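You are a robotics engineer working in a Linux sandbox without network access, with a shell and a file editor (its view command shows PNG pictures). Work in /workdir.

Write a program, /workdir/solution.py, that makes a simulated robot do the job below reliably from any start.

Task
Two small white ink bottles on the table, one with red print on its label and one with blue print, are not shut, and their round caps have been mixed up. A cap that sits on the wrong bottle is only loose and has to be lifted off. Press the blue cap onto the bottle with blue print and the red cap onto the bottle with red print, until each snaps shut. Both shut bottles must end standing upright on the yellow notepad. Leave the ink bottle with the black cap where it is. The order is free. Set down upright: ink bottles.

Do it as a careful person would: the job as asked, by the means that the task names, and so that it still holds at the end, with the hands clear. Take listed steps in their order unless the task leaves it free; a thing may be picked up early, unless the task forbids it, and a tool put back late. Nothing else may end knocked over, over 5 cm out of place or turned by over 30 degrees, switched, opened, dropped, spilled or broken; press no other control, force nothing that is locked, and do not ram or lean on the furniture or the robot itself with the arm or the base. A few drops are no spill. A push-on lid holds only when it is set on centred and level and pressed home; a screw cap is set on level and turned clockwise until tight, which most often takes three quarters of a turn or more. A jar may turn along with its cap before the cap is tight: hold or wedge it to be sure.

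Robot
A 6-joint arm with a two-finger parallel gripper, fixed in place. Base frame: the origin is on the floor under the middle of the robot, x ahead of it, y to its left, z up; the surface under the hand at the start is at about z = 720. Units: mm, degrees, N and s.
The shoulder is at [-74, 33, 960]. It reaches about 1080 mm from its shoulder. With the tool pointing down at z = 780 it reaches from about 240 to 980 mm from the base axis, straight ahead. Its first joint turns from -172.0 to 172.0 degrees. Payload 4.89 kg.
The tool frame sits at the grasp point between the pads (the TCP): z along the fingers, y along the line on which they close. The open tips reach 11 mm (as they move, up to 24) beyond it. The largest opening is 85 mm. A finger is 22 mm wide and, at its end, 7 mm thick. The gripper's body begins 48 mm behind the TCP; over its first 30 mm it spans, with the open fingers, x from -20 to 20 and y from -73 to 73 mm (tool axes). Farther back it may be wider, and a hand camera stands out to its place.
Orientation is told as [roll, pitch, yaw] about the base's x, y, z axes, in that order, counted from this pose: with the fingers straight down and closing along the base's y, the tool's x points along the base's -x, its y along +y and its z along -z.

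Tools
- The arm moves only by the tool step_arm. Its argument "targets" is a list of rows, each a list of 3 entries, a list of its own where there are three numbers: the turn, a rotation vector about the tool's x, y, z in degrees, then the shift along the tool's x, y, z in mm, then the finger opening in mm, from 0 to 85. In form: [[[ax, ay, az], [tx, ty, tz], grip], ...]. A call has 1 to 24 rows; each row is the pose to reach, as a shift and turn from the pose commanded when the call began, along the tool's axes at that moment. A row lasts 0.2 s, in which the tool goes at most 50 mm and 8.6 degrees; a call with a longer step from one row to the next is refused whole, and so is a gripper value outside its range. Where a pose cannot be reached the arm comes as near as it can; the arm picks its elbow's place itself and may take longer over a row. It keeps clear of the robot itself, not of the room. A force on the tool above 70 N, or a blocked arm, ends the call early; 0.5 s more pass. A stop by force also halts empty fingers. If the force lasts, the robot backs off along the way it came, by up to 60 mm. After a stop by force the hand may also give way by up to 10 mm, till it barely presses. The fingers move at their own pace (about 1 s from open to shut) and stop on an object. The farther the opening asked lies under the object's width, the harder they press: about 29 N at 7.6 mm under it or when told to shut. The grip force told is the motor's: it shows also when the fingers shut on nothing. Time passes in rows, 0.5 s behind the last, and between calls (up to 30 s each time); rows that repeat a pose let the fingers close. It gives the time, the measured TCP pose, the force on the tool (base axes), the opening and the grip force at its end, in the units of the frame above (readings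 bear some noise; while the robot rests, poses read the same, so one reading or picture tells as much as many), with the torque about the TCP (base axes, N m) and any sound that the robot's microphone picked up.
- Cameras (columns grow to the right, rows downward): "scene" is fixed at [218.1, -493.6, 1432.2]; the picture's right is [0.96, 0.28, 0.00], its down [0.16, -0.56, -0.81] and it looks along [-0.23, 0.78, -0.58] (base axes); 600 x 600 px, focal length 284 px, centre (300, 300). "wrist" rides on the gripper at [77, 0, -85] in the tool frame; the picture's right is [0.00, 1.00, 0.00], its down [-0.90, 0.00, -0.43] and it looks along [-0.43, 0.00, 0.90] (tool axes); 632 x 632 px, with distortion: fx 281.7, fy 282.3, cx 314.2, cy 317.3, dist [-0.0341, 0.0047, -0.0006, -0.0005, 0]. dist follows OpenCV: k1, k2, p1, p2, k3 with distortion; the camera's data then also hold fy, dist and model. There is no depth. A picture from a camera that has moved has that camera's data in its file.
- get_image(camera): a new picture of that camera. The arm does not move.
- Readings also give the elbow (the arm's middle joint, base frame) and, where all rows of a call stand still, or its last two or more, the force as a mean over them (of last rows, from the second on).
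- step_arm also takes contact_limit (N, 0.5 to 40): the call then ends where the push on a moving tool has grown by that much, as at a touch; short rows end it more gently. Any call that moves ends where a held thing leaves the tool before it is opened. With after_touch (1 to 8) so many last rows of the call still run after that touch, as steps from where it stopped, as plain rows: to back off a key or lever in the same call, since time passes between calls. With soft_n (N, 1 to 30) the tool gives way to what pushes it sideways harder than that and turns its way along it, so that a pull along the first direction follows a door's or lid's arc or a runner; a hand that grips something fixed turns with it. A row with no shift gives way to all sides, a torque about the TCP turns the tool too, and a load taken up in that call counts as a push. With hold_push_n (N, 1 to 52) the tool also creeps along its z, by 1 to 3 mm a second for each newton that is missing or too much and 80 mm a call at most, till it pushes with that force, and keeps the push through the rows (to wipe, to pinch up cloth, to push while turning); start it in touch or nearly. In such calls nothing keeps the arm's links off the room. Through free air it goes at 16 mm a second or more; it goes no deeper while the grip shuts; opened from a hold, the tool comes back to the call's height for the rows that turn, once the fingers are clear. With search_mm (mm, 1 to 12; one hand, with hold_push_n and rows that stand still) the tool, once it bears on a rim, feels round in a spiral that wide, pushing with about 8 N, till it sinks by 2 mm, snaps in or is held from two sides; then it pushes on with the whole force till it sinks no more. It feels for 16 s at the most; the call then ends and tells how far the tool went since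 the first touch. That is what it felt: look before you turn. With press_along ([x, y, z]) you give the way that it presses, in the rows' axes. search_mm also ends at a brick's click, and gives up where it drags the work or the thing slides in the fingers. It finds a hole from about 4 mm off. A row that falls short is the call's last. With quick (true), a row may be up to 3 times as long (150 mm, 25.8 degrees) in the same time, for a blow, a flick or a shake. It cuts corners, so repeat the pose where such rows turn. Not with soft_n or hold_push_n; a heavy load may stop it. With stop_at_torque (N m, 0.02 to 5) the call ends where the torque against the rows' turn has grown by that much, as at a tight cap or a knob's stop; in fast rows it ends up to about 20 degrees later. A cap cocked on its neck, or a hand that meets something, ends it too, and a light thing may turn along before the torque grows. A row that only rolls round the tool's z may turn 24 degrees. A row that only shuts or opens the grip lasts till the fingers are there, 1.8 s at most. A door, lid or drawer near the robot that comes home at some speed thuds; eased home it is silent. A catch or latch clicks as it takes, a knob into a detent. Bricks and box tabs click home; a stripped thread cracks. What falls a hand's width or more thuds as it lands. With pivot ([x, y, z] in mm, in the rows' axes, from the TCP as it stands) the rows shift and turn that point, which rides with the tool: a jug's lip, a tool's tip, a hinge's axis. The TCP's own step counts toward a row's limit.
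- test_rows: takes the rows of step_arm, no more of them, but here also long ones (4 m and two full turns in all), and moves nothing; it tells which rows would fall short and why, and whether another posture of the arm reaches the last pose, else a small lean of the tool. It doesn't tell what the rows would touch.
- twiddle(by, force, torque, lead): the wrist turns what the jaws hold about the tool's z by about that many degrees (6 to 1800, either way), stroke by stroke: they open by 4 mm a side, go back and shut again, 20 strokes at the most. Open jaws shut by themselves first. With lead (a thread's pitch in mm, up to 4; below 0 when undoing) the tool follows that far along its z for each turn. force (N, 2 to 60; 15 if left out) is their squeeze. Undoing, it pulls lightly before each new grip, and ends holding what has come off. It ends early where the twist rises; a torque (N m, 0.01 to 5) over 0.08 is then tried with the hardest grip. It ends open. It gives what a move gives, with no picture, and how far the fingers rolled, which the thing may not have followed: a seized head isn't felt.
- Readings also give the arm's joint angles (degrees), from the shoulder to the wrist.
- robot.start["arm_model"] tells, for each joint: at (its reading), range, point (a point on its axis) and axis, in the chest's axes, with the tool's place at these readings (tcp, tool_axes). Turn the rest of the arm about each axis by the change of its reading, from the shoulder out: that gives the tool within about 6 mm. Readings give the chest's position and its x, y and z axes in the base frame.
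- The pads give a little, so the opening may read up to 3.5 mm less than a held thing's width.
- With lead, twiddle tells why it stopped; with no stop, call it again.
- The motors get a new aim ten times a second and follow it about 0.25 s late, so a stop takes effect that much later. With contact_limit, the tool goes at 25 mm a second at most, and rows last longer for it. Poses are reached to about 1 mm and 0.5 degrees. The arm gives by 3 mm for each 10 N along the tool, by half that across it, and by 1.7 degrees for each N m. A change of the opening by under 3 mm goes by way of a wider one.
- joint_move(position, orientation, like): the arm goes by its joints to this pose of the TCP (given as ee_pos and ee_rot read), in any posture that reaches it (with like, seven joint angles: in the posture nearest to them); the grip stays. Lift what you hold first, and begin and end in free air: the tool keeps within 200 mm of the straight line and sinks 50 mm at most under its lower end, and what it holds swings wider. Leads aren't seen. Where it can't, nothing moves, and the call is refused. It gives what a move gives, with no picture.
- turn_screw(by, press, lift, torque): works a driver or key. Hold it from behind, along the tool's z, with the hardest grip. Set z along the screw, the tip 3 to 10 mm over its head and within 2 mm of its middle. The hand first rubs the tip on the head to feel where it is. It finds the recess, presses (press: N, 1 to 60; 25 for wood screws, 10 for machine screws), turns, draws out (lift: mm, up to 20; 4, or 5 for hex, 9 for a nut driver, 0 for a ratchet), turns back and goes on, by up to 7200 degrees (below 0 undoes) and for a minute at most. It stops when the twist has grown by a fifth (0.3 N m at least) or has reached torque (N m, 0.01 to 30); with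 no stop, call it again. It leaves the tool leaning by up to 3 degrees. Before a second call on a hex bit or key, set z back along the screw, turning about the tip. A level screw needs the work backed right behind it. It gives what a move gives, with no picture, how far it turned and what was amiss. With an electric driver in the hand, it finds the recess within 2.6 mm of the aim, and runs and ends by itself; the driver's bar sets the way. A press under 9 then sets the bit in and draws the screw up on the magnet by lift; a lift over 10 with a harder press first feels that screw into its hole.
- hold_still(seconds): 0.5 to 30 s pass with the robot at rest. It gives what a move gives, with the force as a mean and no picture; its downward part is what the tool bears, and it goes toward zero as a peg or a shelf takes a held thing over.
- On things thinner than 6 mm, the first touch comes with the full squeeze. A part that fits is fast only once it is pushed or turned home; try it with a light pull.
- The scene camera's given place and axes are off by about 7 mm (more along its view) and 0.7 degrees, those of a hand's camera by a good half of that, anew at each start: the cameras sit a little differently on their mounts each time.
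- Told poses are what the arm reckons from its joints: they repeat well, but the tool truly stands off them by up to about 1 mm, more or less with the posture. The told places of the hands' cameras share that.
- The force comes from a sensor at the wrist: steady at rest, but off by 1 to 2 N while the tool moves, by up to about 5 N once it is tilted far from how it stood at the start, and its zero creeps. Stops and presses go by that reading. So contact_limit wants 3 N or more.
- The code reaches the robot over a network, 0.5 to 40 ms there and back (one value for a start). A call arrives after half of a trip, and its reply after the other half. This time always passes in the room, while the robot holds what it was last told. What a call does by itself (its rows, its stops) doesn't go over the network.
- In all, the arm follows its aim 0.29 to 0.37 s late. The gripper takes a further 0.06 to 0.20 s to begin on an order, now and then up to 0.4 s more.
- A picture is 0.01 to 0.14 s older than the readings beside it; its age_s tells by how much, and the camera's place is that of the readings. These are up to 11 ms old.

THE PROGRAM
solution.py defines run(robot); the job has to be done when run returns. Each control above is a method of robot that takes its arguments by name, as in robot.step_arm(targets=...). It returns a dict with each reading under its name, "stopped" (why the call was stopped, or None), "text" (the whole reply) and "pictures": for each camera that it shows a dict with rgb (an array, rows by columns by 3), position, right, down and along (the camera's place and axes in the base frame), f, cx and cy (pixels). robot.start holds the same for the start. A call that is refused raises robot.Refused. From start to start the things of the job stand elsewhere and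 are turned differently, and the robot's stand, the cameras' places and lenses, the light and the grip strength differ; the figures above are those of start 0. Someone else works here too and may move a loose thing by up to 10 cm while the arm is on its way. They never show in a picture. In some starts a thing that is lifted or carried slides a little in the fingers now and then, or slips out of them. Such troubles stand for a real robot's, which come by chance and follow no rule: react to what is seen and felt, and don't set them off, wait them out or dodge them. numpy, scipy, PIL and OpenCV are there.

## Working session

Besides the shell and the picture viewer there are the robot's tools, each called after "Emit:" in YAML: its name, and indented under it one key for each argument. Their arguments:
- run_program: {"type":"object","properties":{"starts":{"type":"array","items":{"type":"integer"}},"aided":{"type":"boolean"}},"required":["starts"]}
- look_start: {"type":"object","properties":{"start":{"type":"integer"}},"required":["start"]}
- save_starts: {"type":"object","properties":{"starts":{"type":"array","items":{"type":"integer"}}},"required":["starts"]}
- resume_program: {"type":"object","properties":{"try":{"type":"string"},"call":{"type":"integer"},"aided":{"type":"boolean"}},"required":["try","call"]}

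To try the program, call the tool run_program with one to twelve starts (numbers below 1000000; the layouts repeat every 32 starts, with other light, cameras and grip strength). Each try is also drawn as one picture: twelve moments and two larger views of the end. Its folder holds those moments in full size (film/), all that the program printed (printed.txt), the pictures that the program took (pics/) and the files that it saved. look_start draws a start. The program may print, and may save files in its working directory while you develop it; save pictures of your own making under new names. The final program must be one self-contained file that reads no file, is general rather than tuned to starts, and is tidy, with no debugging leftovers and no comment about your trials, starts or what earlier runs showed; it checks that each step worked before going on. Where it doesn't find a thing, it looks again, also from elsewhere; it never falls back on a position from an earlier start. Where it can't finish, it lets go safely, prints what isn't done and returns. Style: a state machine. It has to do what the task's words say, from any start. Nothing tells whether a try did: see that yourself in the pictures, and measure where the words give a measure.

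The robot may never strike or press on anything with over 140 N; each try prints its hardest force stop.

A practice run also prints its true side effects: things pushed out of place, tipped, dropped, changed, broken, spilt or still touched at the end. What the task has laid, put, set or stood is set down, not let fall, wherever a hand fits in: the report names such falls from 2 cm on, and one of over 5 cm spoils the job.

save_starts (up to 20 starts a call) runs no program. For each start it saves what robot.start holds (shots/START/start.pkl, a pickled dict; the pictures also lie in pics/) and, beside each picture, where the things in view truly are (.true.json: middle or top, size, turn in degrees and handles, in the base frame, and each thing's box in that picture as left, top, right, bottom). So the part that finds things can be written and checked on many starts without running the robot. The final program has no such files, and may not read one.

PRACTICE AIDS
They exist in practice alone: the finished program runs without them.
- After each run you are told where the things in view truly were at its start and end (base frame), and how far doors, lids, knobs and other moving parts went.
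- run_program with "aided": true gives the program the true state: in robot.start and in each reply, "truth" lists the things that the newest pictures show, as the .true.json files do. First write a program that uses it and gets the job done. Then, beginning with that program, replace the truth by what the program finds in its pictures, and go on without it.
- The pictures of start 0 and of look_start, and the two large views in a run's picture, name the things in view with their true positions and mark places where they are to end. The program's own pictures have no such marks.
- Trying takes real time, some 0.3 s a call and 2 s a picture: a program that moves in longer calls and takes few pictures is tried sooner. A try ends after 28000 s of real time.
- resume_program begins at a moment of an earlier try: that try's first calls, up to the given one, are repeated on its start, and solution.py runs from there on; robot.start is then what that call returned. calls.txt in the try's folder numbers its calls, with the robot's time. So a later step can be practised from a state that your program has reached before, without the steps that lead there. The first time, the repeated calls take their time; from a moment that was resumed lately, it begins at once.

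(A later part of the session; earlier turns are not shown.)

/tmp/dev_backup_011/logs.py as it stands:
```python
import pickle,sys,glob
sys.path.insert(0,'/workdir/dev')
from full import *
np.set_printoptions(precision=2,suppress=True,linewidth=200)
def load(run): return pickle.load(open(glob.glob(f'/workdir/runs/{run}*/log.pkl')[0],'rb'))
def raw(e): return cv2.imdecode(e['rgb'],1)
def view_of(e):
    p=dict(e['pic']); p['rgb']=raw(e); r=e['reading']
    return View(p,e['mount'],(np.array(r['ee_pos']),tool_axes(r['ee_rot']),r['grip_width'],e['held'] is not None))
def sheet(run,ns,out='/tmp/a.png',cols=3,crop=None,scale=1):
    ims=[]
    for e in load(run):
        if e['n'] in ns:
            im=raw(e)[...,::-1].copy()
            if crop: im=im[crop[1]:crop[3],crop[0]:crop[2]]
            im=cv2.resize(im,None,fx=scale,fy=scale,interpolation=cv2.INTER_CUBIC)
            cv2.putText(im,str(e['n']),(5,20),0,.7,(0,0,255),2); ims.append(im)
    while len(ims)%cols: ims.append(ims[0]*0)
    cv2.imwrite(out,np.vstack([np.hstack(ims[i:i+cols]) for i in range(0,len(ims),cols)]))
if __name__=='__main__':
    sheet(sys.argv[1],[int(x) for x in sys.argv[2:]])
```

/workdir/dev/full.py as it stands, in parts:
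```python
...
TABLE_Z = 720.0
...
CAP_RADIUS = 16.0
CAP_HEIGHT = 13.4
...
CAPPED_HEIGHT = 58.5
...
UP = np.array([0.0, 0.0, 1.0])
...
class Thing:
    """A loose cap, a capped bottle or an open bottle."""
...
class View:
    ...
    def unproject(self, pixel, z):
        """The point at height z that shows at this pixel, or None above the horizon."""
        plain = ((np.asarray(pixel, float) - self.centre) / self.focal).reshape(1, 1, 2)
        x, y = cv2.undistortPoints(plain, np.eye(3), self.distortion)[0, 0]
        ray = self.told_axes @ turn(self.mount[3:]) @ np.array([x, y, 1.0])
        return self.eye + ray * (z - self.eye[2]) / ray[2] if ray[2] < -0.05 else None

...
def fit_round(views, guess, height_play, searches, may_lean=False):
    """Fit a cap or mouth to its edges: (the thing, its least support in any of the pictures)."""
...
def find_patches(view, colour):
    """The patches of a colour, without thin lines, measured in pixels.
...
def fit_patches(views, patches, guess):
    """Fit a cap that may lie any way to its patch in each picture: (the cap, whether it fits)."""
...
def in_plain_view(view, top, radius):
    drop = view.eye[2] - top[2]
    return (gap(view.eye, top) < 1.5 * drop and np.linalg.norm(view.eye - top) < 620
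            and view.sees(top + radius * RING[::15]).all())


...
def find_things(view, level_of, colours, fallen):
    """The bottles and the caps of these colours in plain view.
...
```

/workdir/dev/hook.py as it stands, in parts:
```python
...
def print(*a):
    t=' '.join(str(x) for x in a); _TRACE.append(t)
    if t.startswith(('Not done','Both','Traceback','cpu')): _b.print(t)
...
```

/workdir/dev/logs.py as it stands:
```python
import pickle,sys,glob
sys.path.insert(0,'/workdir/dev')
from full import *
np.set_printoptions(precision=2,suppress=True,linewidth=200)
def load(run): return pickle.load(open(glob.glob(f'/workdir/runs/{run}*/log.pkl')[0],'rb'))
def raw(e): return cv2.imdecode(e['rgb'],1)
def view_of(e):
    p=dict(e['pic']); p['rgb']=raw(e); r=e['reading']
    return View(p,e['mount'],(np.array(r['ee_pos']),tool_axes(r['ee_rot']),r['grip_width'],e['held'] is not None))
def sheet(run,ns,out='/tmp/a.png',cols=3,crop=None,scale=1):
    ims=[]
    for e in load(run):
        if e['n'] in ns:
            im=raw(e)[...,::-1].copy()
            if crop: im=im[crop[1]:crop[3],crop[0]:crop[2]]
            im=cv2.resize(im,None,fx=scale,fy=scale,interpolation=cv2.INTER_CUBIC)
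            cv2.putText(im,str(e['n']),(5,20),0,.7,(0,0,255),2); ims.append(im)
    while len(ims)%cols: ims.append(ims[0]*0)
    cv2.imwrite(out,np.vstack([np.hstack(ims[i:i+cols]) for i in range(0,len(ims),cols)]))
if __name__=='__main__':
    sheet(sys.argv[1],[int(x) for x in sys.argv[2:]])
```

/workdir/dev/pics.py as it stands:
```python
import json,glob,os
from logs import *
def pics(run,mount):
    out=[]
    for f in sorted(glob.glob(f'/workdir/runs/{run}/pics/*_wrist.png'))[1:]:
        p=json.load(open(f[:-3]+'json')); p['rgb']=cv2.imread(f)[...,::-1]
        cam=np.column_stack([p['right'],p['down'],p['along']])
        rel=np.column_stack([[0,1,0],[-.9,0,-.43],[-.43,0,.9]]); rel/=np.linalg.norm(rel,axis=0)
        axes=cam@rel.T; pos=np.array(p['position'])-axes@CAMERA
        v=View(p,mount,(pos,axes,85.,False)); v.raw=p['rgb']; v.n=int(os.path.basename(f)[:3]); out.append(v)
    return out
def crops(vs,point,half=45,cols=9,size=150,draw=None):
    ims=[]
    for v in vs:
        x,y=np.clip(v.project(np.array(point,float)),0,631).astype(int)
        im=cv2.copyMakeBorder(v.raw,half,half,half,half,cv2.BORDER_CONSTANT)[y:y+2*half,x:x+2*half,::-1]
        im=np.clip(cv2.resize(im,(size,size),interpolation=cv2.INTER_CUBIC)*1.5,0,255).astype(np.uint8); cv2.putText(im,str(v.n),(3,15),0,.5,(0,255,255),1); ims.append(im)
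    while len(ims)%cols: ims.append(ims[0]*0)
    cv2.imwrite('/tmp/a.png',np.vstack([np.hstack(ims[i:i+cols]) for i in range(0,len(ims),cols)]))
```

View /workdir/runs/025_start22/film.png

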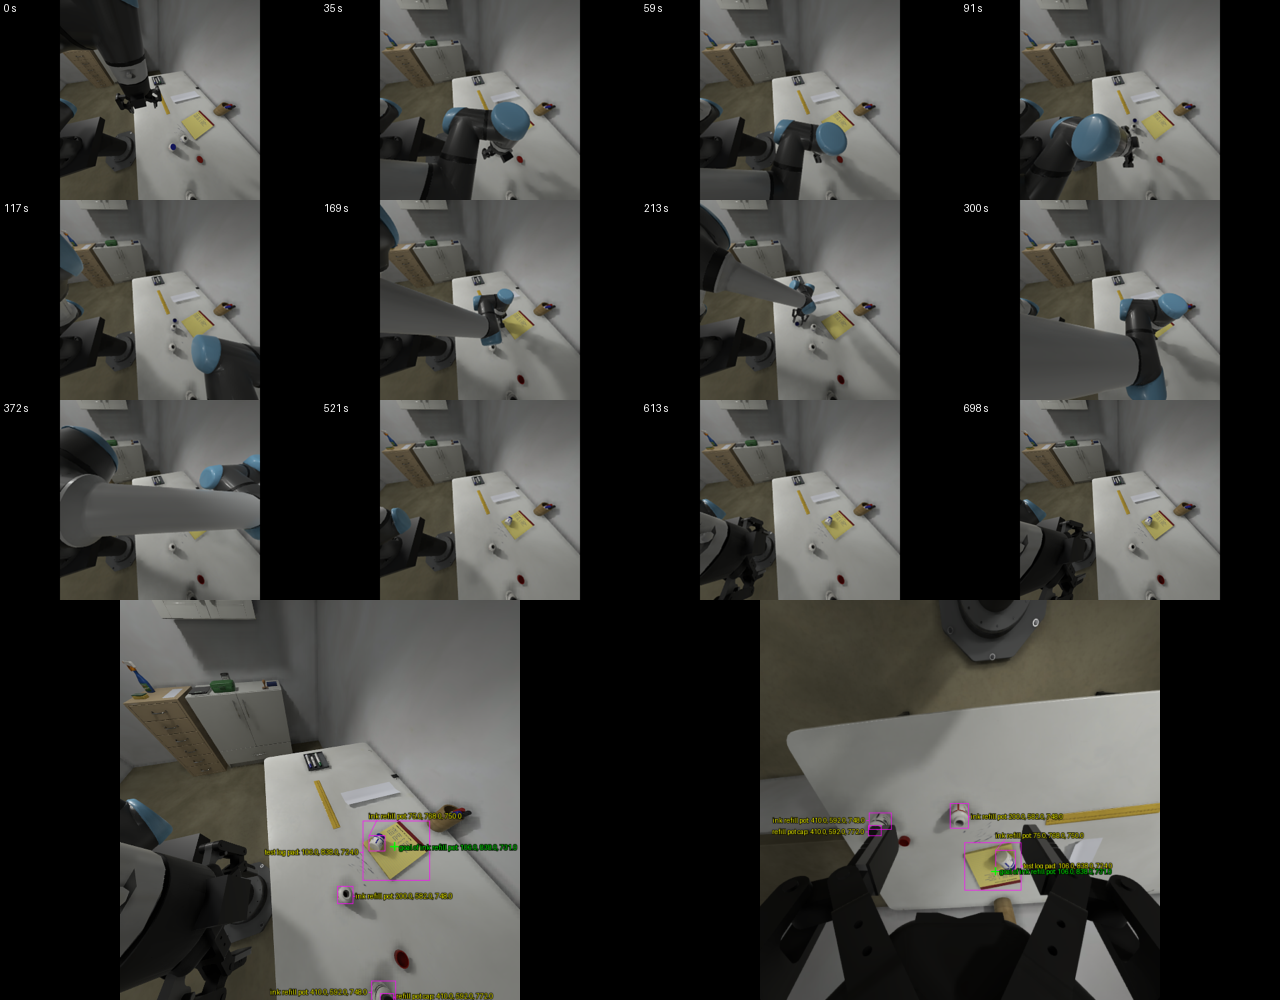

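```bash
cd /workdir && grep -n -B22 -A25 'left the tool; the commanded pos' runs/025_start22/trace.txt | sed -e "s/\['mean force: \([^']*\)'\]/m\1/" | cut -c1-260 | tail -60
```

```text
248-STATE take_bottle blue
249-  #222 321.5 p[108.9, 815.9, 972.8] r[0.0, 0.1, 86.3] f[-0.2, 0.1, 0.1] g84.8/0 m[-0.32, 0.73, 0.7]
250-  #224 picture
251-     saw [('blue', 'B', 'blue', [90.3, 638.0, 778.5]), ('red', '-', None, [372.2, 676.2, 720.0], 180)]
252-     pad (array([108.88, 831.08, 728.  ]), array([144.06, 188.73]), 12.994617462158203)
253-  #225 325.3 p[89.4, 609.0, 904.6] r[0.0, -20.3, 87.3] f[-0.6, 0.8, -0.2] g84.8/0 m[-0.59, -0.07, -0.12]
254-  #227 picture
255-     saw [('blue', 'B', 'blue', [90.5, 638.7, 778.5]), ('red', '-', None, [372.8, 677.4, 720.0], 180), (None, 'B', 'red', [200.7, 583.5, 776.0])]
256-  #228 328.8 p[142.0, 678.3, 823.5] r[-0.1, 0.3, 87.4] f[-0.3, 0.2, 0.0] g52.0/0 m[-0.37, 0.82, -0.57]
257-  #230 picture
258-  #231 331.6 p[42.7, 683.0, 824.7] r[-0.1, 0.3, 87.4] f[-0.3, 0.1, -0.3] g52.0/0 m[-0.94, 0.47, -0.12]
259-  #233 picture
260-     measured blue [ 90.41 638.28 779.31] lean 0 to 0
261-  #234 334.3 p[90.5, 638.9, 818.4] r[-0.1, 0.2, 87.4] f[-0.4, 0.5, -0.7] g52.0/0 m[-0.09, 0.02, -0.18]
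262-  #235 336.6 p[89.8, 638.1, 790.4] r[-0.1, 0.2, 87.4] f[-0.4, 0.2, 0.9] g51.6/0 
263-  #237 picture
264-  #238 339.4 p[89.7, 638.0, 790.5] r[-0.1, 0.2, 87.4] f[-0.4, 0.5, 0.4] g31.6/22 m[-0.12, 0.4, 0.45]
265-     grasped [-0.36 -0.68 11.19]
266-  #239 341.9 p[90.3, 638.2, 809.0] r[-0.1, 0.3, 87.4] f[-0.5, 0.4, -0.5] g31.6/22 m[-0.57, 0.63, -0.48] TRUE cap in hand [ 1.16  1.28 18.  ] tilt 0
267-  #241 picture
268-     held [-0.29  0.38 10.82] twist -0.0 True
269-STATE carry_bottle blue
270:  #242 346.1 p[87.3, 793.8, 814.6] r[0.1, -0.1, 87.8] f[-0.4, 1.6, -0.6] g0.0/16 ['stopped in row 13: the held thing left the tool; the commanded pose is'] TRUE cap in hand [ 7.88 24.91 64.63] tilt 90
271:carry_bottle: a move was stopped (stopped in row 13: the held thing left the tool; the commanded pose is now the measured one)
272-STATE recover blue
273-  #243 347.2 p[87.6, 793.1, 814.4] r[0.1, 0.0, 87.8] f[0.0, 0.3, 0.1] g0.0/16 m[-0.19, 0.38, -0.26] TRUE cap in hand [ 7.08 25.23 64.44] tilt 90
274-  #244 348.6 p[87.6, 793.1, 814.4] r[0.1, 0.0, 87.8] f[-0.2, 0.4, -0.4] g20.0/0 m[-0.21, 0.39, -0.2]
275-  #245 349.9 p[87.6, 793.2, 821.6] r[0.2, 0.0, 87.8] f[-0.2, 0.5, 0.0] g20.0/0 m[-0.42, 0.59, 0.0]
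276-STATE survey blue
277-  #246 352.6 p[179.6, 558.6, 1021.6] r[0.0, 0.2, 77.9] f[-0.5, 0.5, 0.4] g84.8/0 m[-0.24, -0.16, 0.54]
278-  #248 picture
279-     saw [(None, 'B', None, [200.6, 583.7, 776.0]), ('black', 'B', None, [410.9, 593.3, 778.5])]
280-  #249 359.9 p[214.6, 723.3, 1019.3] r[0.0, -11.8, 77.9] f[-0.3, 0.7, -0.6] g84.8/0 m[0.1, 1.35, -0.13]
281-  #251 picture
282-     saw [('red', '-', None, [372.2, 676.8, 720.0], 180), (None, 'B', None, [200.3, 583.1, 776.0]), ('black', 'B', None, [410.8, 593.4, 778.5])]
283-  #252 364.2 p[193.7, 555.6, 872.6] r[0.0, -20.1, 76.7] f[-0.3, 0.9, -0.5] g84.8/0 m[-0.4, 0.38, -0.41]
284-  #254 picture
285-     saw [(None, 'B', 'red', [200.7, 583.9, 776.0])]
286-  #255 367.5 p[223.2, 648.6, 894.4] r[-0.1, 0.0, 75.7] f[-0.7, -0.1, -0.2] g84.8/0 m[-0.62, 0.43, -0.03]
287-  #257 picture
288-     saw [(None, 'B', 'red', [200.2, 583.2, 776.0]), ('black', 'B', None, [411.1, 593.4, 778.5])]
289-  #258 371.8 p[89.4, 849.8, 895.8] r[0.2, -0.2, 88.0] f[0.1, 0.5, -0.4] g84.8/0 m[-0.68, 1.0, 0.17]
290-  #260 picture
291-     saw [('blue', '-', None, [57.4, 794.3, 744.4], 88)]
292-  #261 377.1 p[440.3, 642.6, 954.7] r[-0.2, 0.2, 59.4] f[-0.1, 0.6, 0.3] g84.8/0 m[-0.2, 0.21, 0.14]
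293-  #263 picture
294-     saw [('red', '-', None, [371.4, 677.2, 720.0], 180), (None, 'B', 'red', [200.0, 583.3, 776.0]), ('black', 'B', None, [410.7, 593.2, 778.5])]
295-  #264 381.9 p[227.9, 559.4, 866.5] r[0.0, -19.9, 120.9] f[-0.5, 0.3, -0.5] g84.8/0 m[-0.69, 0.41, -0.47]
296-  #266 picture
```

```bash
cd /workdir && grep -n -A30 'test drop' runs/025_start29/trace.txt | grep -E 'saw|picture|STATE' | cut -c1-220 | head -30; echo; grep -n -A200 'DROP high' runs/025_start17/trace.txt | grep -E 'saw|picture|STATE|take_cap' | cut -c1-260 | head -70
```

```text
70-STATE recover blue
74-STATE survey blue
76-  #69 picture
77-     saw [(None, 'B', 'red', [249.5, 746.8, 776.0]), ('black', 'B', None, [459.1, 756.9, 778.5])]
79-  #72 picture
80-     saw [('blue', 'B', None, [326.6, 710.0, 778.5]), ('red', '-', None, [349.7, 768.6, 733.4]), (None, 'B', 'red', [249.9, 747.8, 776.0]), ('black', 'B', None, [459.3, 757.6, 778.5])]
82-  #75 picture
83-     saw [(None, 'B', 'red', [250.2, 747.7, 776.0])]
85-  #78 picture
86-     saw [('red', '-', None, [350.0, 769.0, 733.4]), (None, 'B', 'red', [250.3, 748.1, 776.0]), ('black', 'B', None, [459.6, 757.9, 778.5])]
88-  #81 picture
89-     saw [('blue', 'B', None, [326.5, 708.5, 778.5]), ('red', '-', None, [350.2, 769.0, 733.4]), (None, 'B', 'red', [250.4, 748.1, 776.0]), ('black', 'B', None, [459.8, 757.9, 778.5])]
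91-  #84 picture
92-     saw [('black', 'B', None, [460.1, 758.5, 778.5])]
94-  #87 picture
95-     saw [('blue', 'B', None, [327.8, 708.0, 778.5]), ('red', '-', None, [349.6, 769.2, 733.4]), (None, 'B', 'red', [249.9, 748.2, 776.0]), ('black', 'B', None, [459.1, 758.3, 778.5])]
97-  #90 picture
98-     saw [('red', '-', None, [350.2, 768.8, 733.4]), ('black', 'B', None, [459.6, 757.4, 778.5])]

121-STATE recover red
124-STATE survey red
126-  #114 picture
127-     saw [('blue', '-', None, [194.5, 531.7, 720.0], 180), (None, 'B', None, [226.6, 679.4, 776.0]), (None, 'B', None, [250.7, 740.5, 776.0])]
129-  #117 picture
130-     saw [(None, 'B', None, [226.7, 679.8, 776.0]), (None, 'B', None, [250.7, 740.8, 776.0]), ('black', 'B', None, [460.7, 750.7, 778.5])]
132-  #120 picture
133-     saw [(None, 'B', 'blue', [226.5, 679.4, 776.0]), (None, 'B', 'red', [250.5, 740.2, 776.0])]
135-  #123 picture
136-     saw [('blue', '-', None, [194.3, 531.0, 720.0], 180), (None, 'B', 'blue', [226.6, 679.6, 776.0]), (None, 'B', 'red', [250.6, 740.4, 776.0])]
138-  #126 picture
139-     saw [(None, 'B', 'blue', [226.3, 679.7, 776.0]), (None, 'B', 'red', [250.5, 740.6, 776.0]), ('black', 'B', None, [460.4, 750.8, 778.5])]
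141-  #129 picture
142-     saw [(None, 'B', 'blue', [226.5, 679.8, 776.0]), (None, 'B', 'red', [250.5, 740.6, 776.0]), ('black', 'B', None, [460.3, 750.6, 778.5])]
144-  #132 picture
145-     saw [('black', 'B', None, [460.8, 750.8, 778.5])]
147-  #135 picture
148-     saw [('blue', '-', None, [194.1, 531.6, 720.0], 180), (None, 'B', 'blue', [226.8, 679.2, 776.0])]
150-  #138 picture
151-     saw [(None, 'B', 'blue', [226.3, 679.3, 776.0]), (None, 'B', 'red', [250.4, 740.1, 776.0])]
153-  #141 picture
154-     saw [('blue', '-', None, [193.8, 531.5, 720.0], 180), (None, 'B', 'blue', [226.4, 679.8, 776.0]), (None, 'B', 'red', [250.5, 740.8, 776.0])]
156-  #144 picture
157-     saw [(None, 'B', 'blue', [226.4, 679.6, 776.0]), (None, 'B', 'red', [250.5, 740.6, 776.0]), ('black', 'B', None, [460.5, 750.9, 778.5])]
159-  #147 picture
160-     saw [('blue', '-', None, [194.8, 531.1, 720.0], 180), (None, 'B', 'blue', [226.3, 679.4, 776.0])]
162-  #150 picture
163-     saw [(None, 'B', 'blue', [226.3, 679.5, 776.0]), (None, 'B', 'red', [250.3, 740.4, 776.0])]
165-  #153 picture
166-     saw [('blue', '-', None, [194.8, 531.0, 720.0], 180), (None, 'B', 'blue', [226.6, 679.3, 776.0]), (None, 'B', 'red', [250.6, 740.2, 776.0])]
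168-  #156 picture
169-     saw [('black', 'B', None, [460.6, 750.8, 778.5])]
171-  #159 picture
172-     saw [('blue', '-', None, [194.1, 531.6, 720.0], 180), (None, 'B', 'blue', [226.5, 679.3, 776.0]), (None, 'B', 'red', [250.7, 740.2, 776.0])]
174-  #162 picture
175-     saw [('black', 'B', None, [460.7, 750.7, 778.5])]
177-  #165 picture
178-     saw [('blue', '-', None, [194.8, 531.3, 720.0], 180), (None, 'B', 'blue', [226.3, 679.0, 776.0]), (None, 'B', 'red', [250.4, 740.1, 776.0])]
180-  #168 picture
181-     saw [('red', '-', None, [196.0, 850.2, 733.4]), (None, 'B', 'blue', [226.3, 679.8, 776.0]), (None, 'B', 'red', [250.3, 740.6, 776.0])]
183-STATE plan red
184-STATE take_cap red
186-  #171 picture
187-     saw [(None, 'B', 'blue', [226.5, 679.8, 776.0]), (None, 'B', 'red', [250.6, 740.6, 776.0])]
189-  #174 picture
190-     saw [(None, 'B', 'red', [250.5, 740.6, 776.0])]
192-  #177 picture
193-     saw [(None, 'B', 'blue', [226.7, 679.8, 776.0]), (None, 'B', 'red', [250.7, 740.8, 776.0])]
195-  #180 picture
196-     saw [(None, 'B', 'red', [250.0, 740.4, 776.0])]
198-  #183 picture
199-     saw [(None, 'B', 'red', [249.9, 740.6, 776.0])]
201-  #186 picture
202-     saw []
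203-take_cap: a thing isn't where it was seen
204-STATE recover red
205-STATE survey red
207-  #189 picture
208-     saw [('blue', '-', None, [194.9, 531.5, 720.0], 180), (None, 'B', None, [226.8, 679.2, 776.0]), (None, 'B', None, [250.8, 740.1, 776.0])]
210-  #192 picture
211-     saw [(None, 'B', None, [226.7, 679.9, 776.0]), (None, 'B', None, [250.7, 740.7, 776.0]), ('black', 'B', None, [460.8, 750.9, 778.5])]
213-  #195 picture
214-     saw [(None, 'B', 'blue', [226.3, 679.5, 776.0]), (None, 'B', 'red', [250.4, 740.5, 776.0])]
216-  #198 picture
217-     saw [('blue', '-', None, [194.4, 531.0, 720.0], 180), (None, 'B', 'blue', [226.6, 679.7, 776.0]), (None, 'B', 'red', [250.6, 740.5, 776.0])]
219-  #201 picture
220-     saw [(None, 'B', 'blue', [226.4, 679.7, 776.0]), (None, 'B', 'red', [249.6, 739.8, 776.0]), ('black', 'B', None, [460.3, 750.8, 778.5])]
222-  #204 picture
223-     saw [('black', 'B', None, [460.4, 750.9, 778.5])]
225-  #207 picture
```

```bash
cd /workdir/dev && python3 logs.py 025_start17 117 168 171 174 177 180 && cp /tmp/a.png /tmp/a17.png && python3 logs.py 025_start29 72 75 81 84 87 90 && cp /tmp/a.png /tmp/a29.png && python3 logs.py 025_start22 251 254 257 260 263 266 && cp /tmp/a.png /tmp/a22.png
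```

```text
(no output)
```

View /tmp/a17.png

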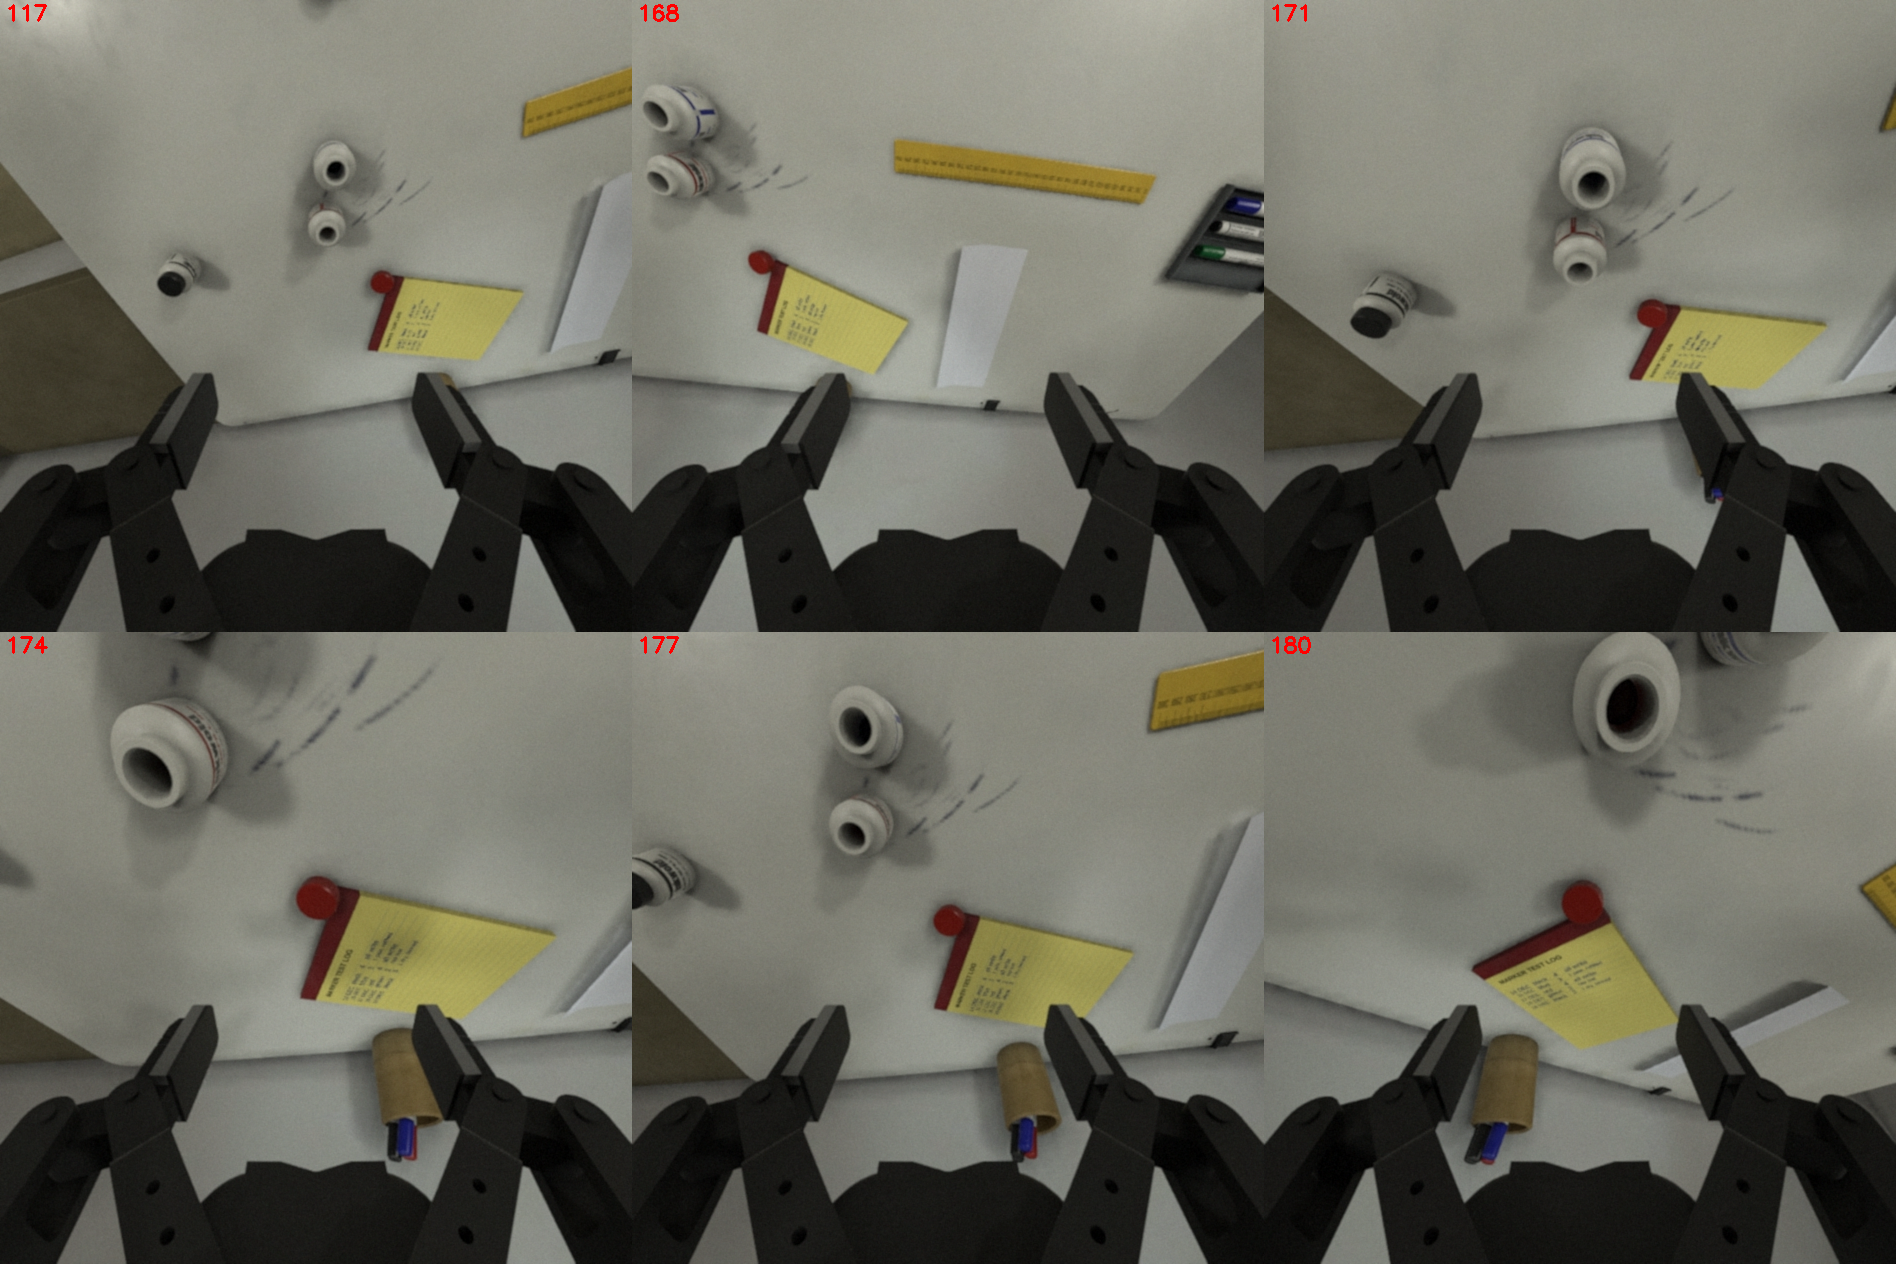

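View /tmp/a29.png

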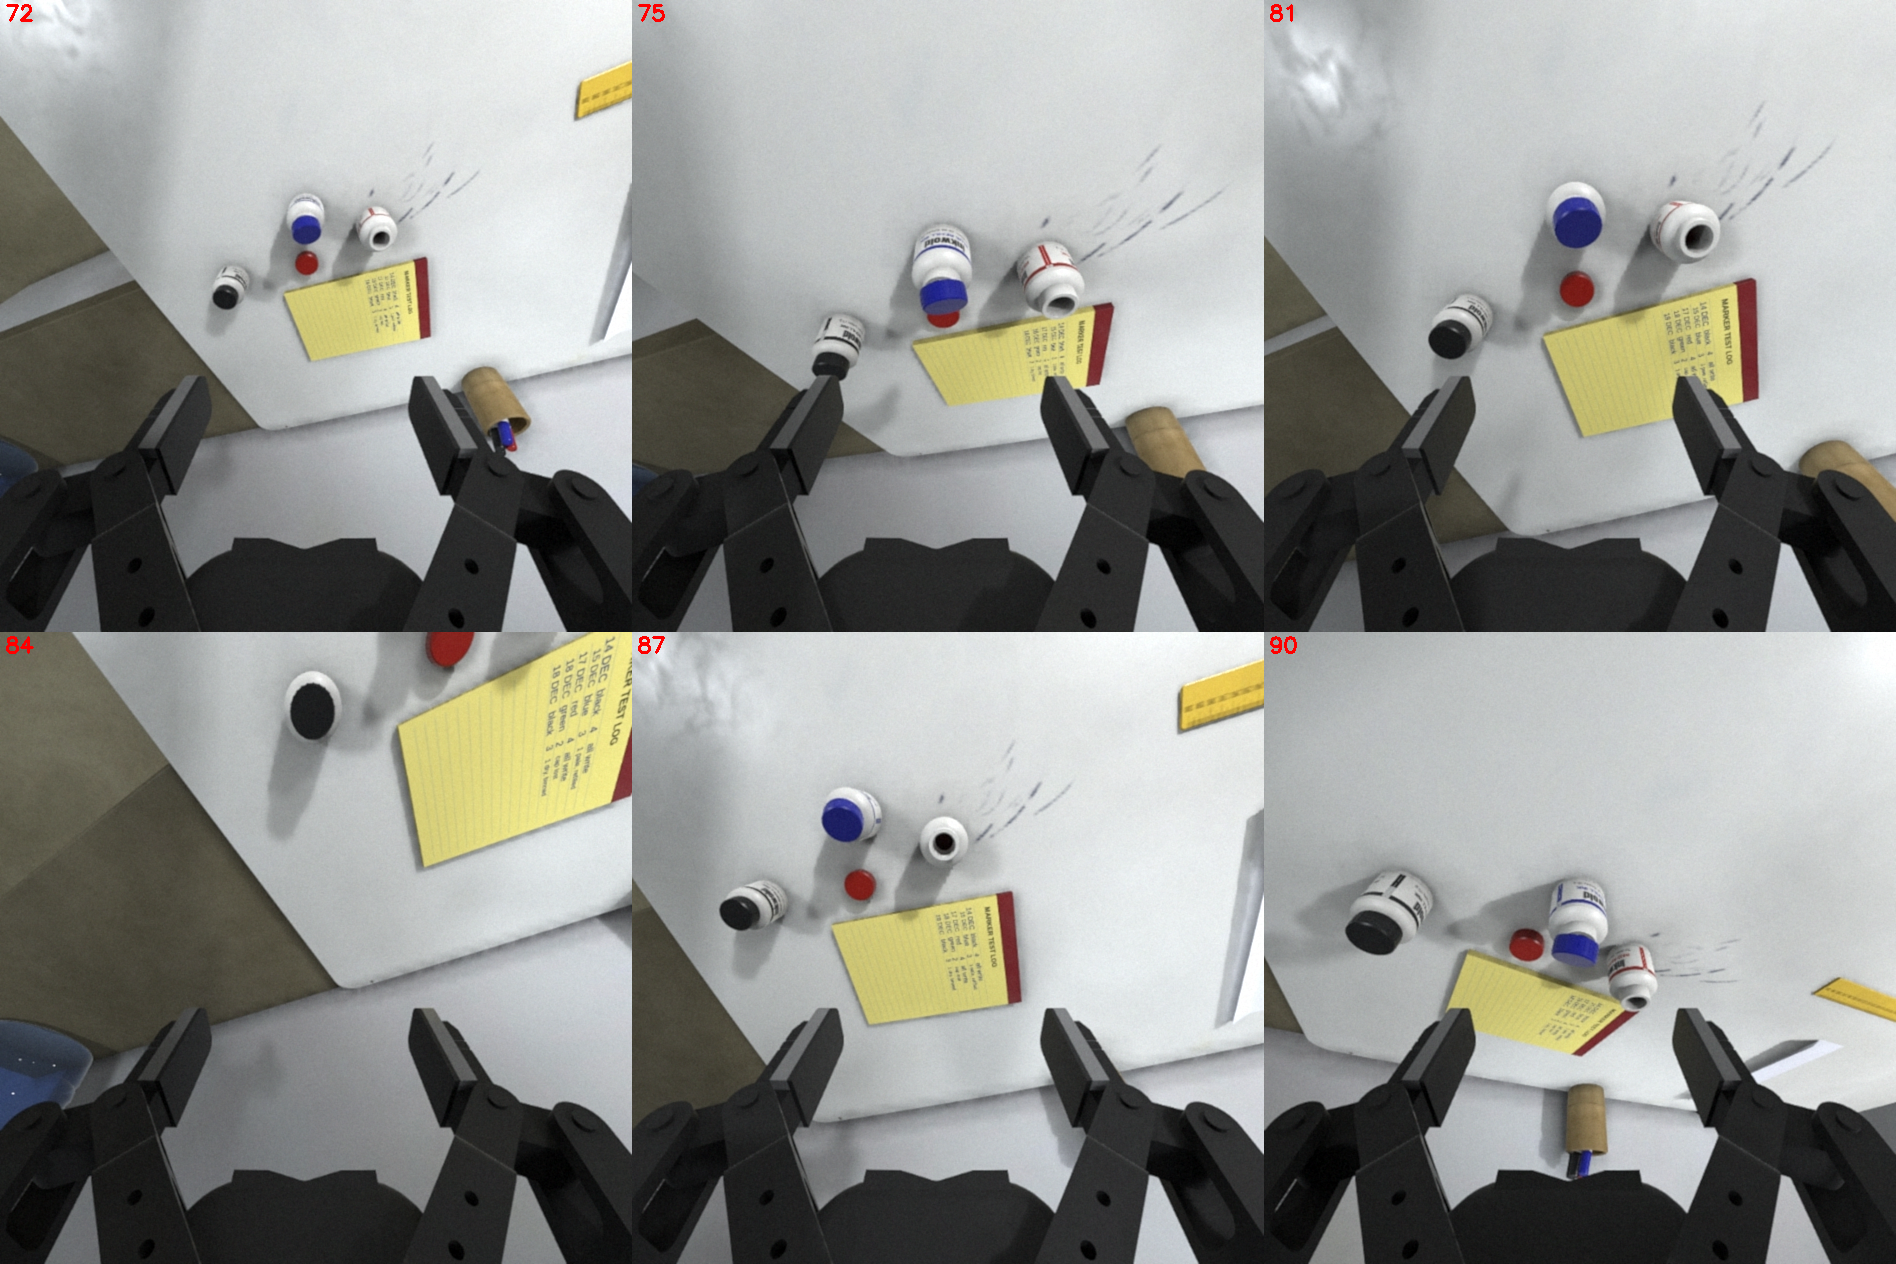

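View /tmp/a22.png

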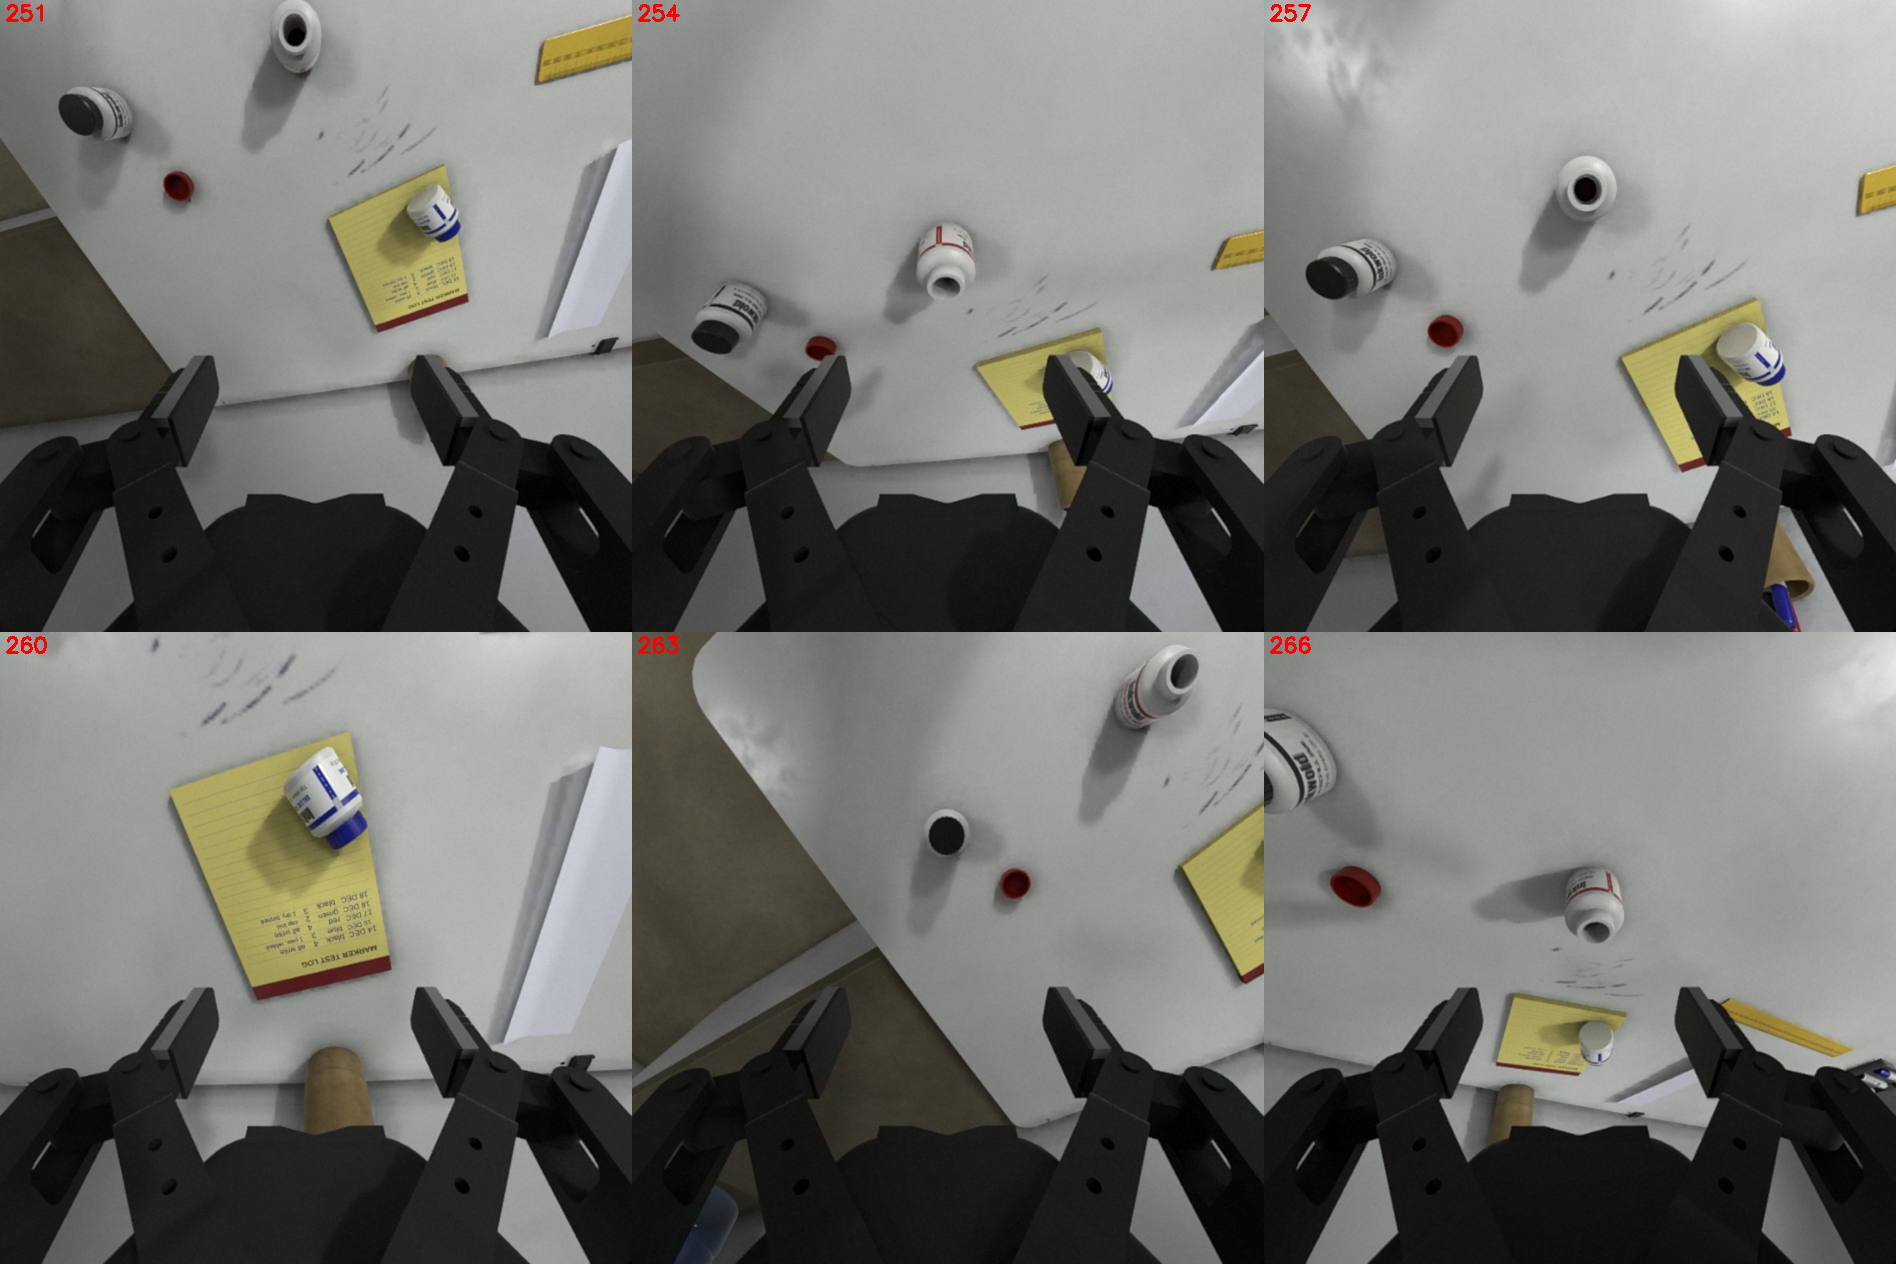

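```bash
cd /workdir && for d in runs/*; do f=$d/trace.txt; [ -f $f ] || f=$d/printed.txt; [ -f $f ] || continue; n=$(grep -E '^[a-z_]+: .*left the tool' $f | cut -d: -f1 | tr '\n' ' '); [ -n "$n" ] && echo "$(basename $d): $n $(grep -cE '^Not done' $f)"; done; ls runs | wc -l
```

```text
010_start14: carry_bottle  0
010_start8: take_bottle  0
011_start36: set_cap  1
013_start36: set_cap park_cap set_cap  0
017_start19: set_cap carry_bottle take_bottle  0
017_start27: set_cap  0
022_start59: set_cap set_cap set_cap  0
022_start73: carry_bottle carry_bottle  0
023_start30: carry_bottle carry_bottle  0
023_start4159: carry_bottle carry_bottle  0
023_start5192: set_cap recover  1
023_start7258: carry_bottle  0
025_start22: carry_bottle  1
025_start5192: set_cap  0
114
```

```bash
cd /workdir/dev && cat > /tmp/t29.py <<'E'
import sys; sys.path.insert(0,'/workdir/dev')
from logs import *
lv=lambda t: TABLE_Z+t.height
for e in load('025_start29'):
    if e['n'] in (72,75,81,87,90):
        v=view_of(e); print(e['n'],[ (t['name'],t['centre'],t['tilt']) for t in e['truth'] if t['name']=='refill pot cap'])
        for p in find_patches(v,'blue'):
            for isb,h in ((False,CAP_HEIGHT),(True,CAPPED_HEIGHT)):
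                m=v.unproject(p.middle,TABLE_Z+h-CAP_HEIGHT/2)
                if m is None or not in_plain_view(v,m,CAP_RADIUS): continue
                r=CAP_RADIUS*v.focal[0]/np.linalg.norm(m-v.eye)
                g=Thing(m+UP*CAP_HEIGHT/2,'blue',isb)
                c,s=fit_round([v],g,30.,(max(3,.25*r),2,1.5)); c2,f=fit_patches([v],[p],g)
                print('  ',p.middle,'%.1f/%.1f'%(p.thickness,r),isb,c.top,'%.2f'%s,c2.top,'%.0f'%c2.lean,f)
        print('  ',find_things(v,lv,['blue'],{'blue':1}))
E
python3 /tmp/t29.py; cat t_tum3.py | head -60
```

```text
72 [('refill pot cap', [326.0, 710.0, 778.0], 29), ('refill pot cap', [460.0, 759.0, 772.0], 0), ('refill pot cap', [350.0, 770.0, 727.0], 0)]
   [305.75 229.23] 14.3/11.9 False [327.93 712.68 770.21] 0.87 [330.59 712.55 762.13] 26 True
   [305.75 229.23] 14.3/13.6 True [327.62 712.05 772.32] 0.85 [326.73 713.51 777.24] 27 True
   [Thing(top=array([326.65, 709.96, 778.5 ]), cap='blue', is_bottle=True, label=None, axis=array([0., 0., 1.])), Thing(top=array([249.88, 747.76, 776.  ]), cap=None, is_bottle=True, label=None, axis=array([0., 0., 1.])), Thing(top=array([459.32, 757.58, 778.5 ]), cap='black', is_bottle=True, label=None, axis=array([0., 0., 1.]))]
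75 [('refill pot cap', [326.0, 710.0, 778.0], 29), ('refill pot cap', [350.0, 770.0, 727.0], 0), ('refill pot cap', [460.0, 759.0, 772.0], 0)]
   [310.69 295.15] 16.5/17.2 False [332.88 722.43 767.89] 0.48 [327.78 715.61 778.11] 30 True
   [310.69 295.15] 16.5/22.3 True [327.4  713.23 780.86] 0.50 [327.42 714.8  779.19] 31 True
   [Thing(top=array([327.65, 715.4 , 778.5 ]), cap='blue', is_bottle=True, label=None, axis=array([0.02, 0.51, 0.86])), Thing(top=array([250.22, 747.66, 776.  ]), cap=None, is_bottle=True, label='red', axis=array([0., 0., 1.]))]
81 [('refill pot cap', [326.0, 710.0, 778.0], 29), ('refill pot cap', [460.0, 759.0, 772.0], 0), ('refill pot cap', [350.0, 770.0, 727.0], 0)]
   [312.7 222.3] 23.8/18.0 False [329.64 712.67 758.19] 0.38 [326.67 712.04 779.26] 25 True
   [312.7 222.3] 23.8/21.9 True [326.1  707.57 786.44] 0.97 [326.58 712.19 780.86] 28 True
   [Thing(top=array([326.52, 708.47, 778.5 ]), cap='blue', is_bottle=True, label=None, axis=array([0., 0., 1.])), Thing(top=array([250.39, 748.06, 776.  ]), cap=None, is_bottle=True, label=None, axis=array([0., 0., 1.])), Thing(top=array([459.83, 757.93, 778.5 ]), cap='black', is_bottle=True, label=None, axis=array([0., 0., 1.]))]
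87 [('refill pot cap', [326.0, 710.0, 778.0], 29), ('refill pot cap', [350.0, 770.0, 727.0], 0), ('refill pot cap', [460.0, 759.0, 772.0], 0)]
   [210.27 187.72] 20.0/14.0 False [326.65 708.25 781.81] 0.85 [327.19 711.71 778.2 ] 28 True
   [210.27 187.72] 20.0/16.4 True [326.51 708.28 782.21] 0.85 [326.78 711.9  779.98] 28 True
   [Thing(top=array([327.76, 708.01, 778.5 ]), cap='blue', is_bottle=True, label=None, axis=array([0., 0., 1.])), Thing(top=array([249.87, 748.22, 776.  ]), cap=None, is_bottle=True, label=None, axis=array([0., 0., 1.])), Thing(top=array([459.07, 758.26, 778.5 ]), cap='black', is_bottle=True, label=None, axis=array([0., 0., 1.]))]
90 [('refill pot cap', [326.0, 710.0, 778.0], 29), ('refill pot cap', [350.0, 770.0, 727.0], 0), ('refill pot cap', [460.0, 759.0, 772.0], 0)]
   [313.33 315.98] 14.3/16.7 False [314.42 731.5  759.41] 0.45 [324.55 715.44 779.07] 33 True
   [313.33 315.98] 14.3/22.0 True [324.87 713.17 781.74] 0.47 [325.09 713.86 780.78] 34 True
   [Thing(top=array([324.12, 716.14, 778.5 ]), cap='blue', is_bottle=True, label=None, axis=array([0.  , 0.56, 0.83])), Thing(top=array([459.64, 757.42, 778.5 ]), cap='black', is_bottle=True, label=None, axis=array([0., 0., 1.]))]
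import glob,sys,pickle,time
import full
from pics import *
from multiprocessing import Pool
ft0=full.fit_tumbled
def cands(v,col):
    rec=[]
    def ft(views,patches,guess):
        f,m=ft0(views,patches,guess); rec.append((f,m,f.top[2]-TABLE_Z-f.height,v.project(f.middle))); return f,m
    full.fit_tumbled=ft
    find_caps(v,col,lambda t:TABLE_Z+t.height,True)
    return rec
def one(run):
    out=[]
    if run.startswith('023'):
        items=[(v,v.n,[((265,685,736),90),((218,672,772),0)],None) for v in pics(run,load('024_start5192')[-1]['mount']) if 112<v.n<260 or v.n>540]
    else:
        items=[(view_of(e),e['n'],[(t['centre'],t.get('tilt',0)) for t in e['truth'] if t['name']=='refill pot cap'],e['held']) for e in load(run) if e.get('truth') and e['mount'].any()]
    for v,n,caps,held in items:
        if v.eye[2]<860 or held: continue
        for col in COLOURS:
            ups=find_caps(v,col,lambda t:TABLE_Z+t.height)
            tum=[(np.array(c,float),tilt) for c,tilt in caps if 8<tilt<172 and in_plain_view(v,np.array(c,float),18) and tint(v.colours_at(v.project(np.array(c,float))[None,None]),col)[0,0]>.2]
            if ups and not tum: continue
            out.append((run,n,col,round(v.eye[2]),len(ups),[(c,t,v.project(c)) for c,t in tum],cands(v,col),[v.project(np.array(c,float)) for c,t in caps]))
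    return out
if __name__=='__main__':
    runs=[os.path.basename(p) for q in sys.argv[1:] for p in sorted(glob.glob('/workdir/runs/%s*'%q))]
    R=sum(Pool(2).map(one,runs,1),[])
    F=[];n=0;G=[]
    for run,k,col,z,ups,tum,rec,cpx in R:
        for r in rec:
            if not any(gap(r[3],c)<18 for c in cpx) and abs(r[2])<25: F.append((round(r[1],3),round(r[2]),run,k,col,r[0].is_bottle,r[0].middle.round(),round(r[0].lean)))
        for c,tilt,px in tum:
            n+=1
            m=[r for r in rec if gap(r[3],px)<18]
            good=[r for r in m if r[1]<MISFIT and abs(r[2])<25]
            best=min(good,key=lambda r:abs(r[2])) if good else None
            if best and best[0].is_bottle==(c[2]>755): G.append((best[1],best[0].middle[2]-c[2],abs(min(best[0].lean,180-best[0].lean)-min(tilt,180-tilt)),z))
            else: print(run,k,z,'ups',ups,c,tilt,[('B' if r[0].is_bottle else 'L',round(r[1],3),round(r[2]),round(r[0].lean)) for r in m])
    print(n,len(G),len(F)); print(np.percentile(np.array(G)*[100,1,1,1],(0,10,50,90,100),axis=0))
    for f in sorted(F,key=lambda f:f[0])[:10]: print(f)
```

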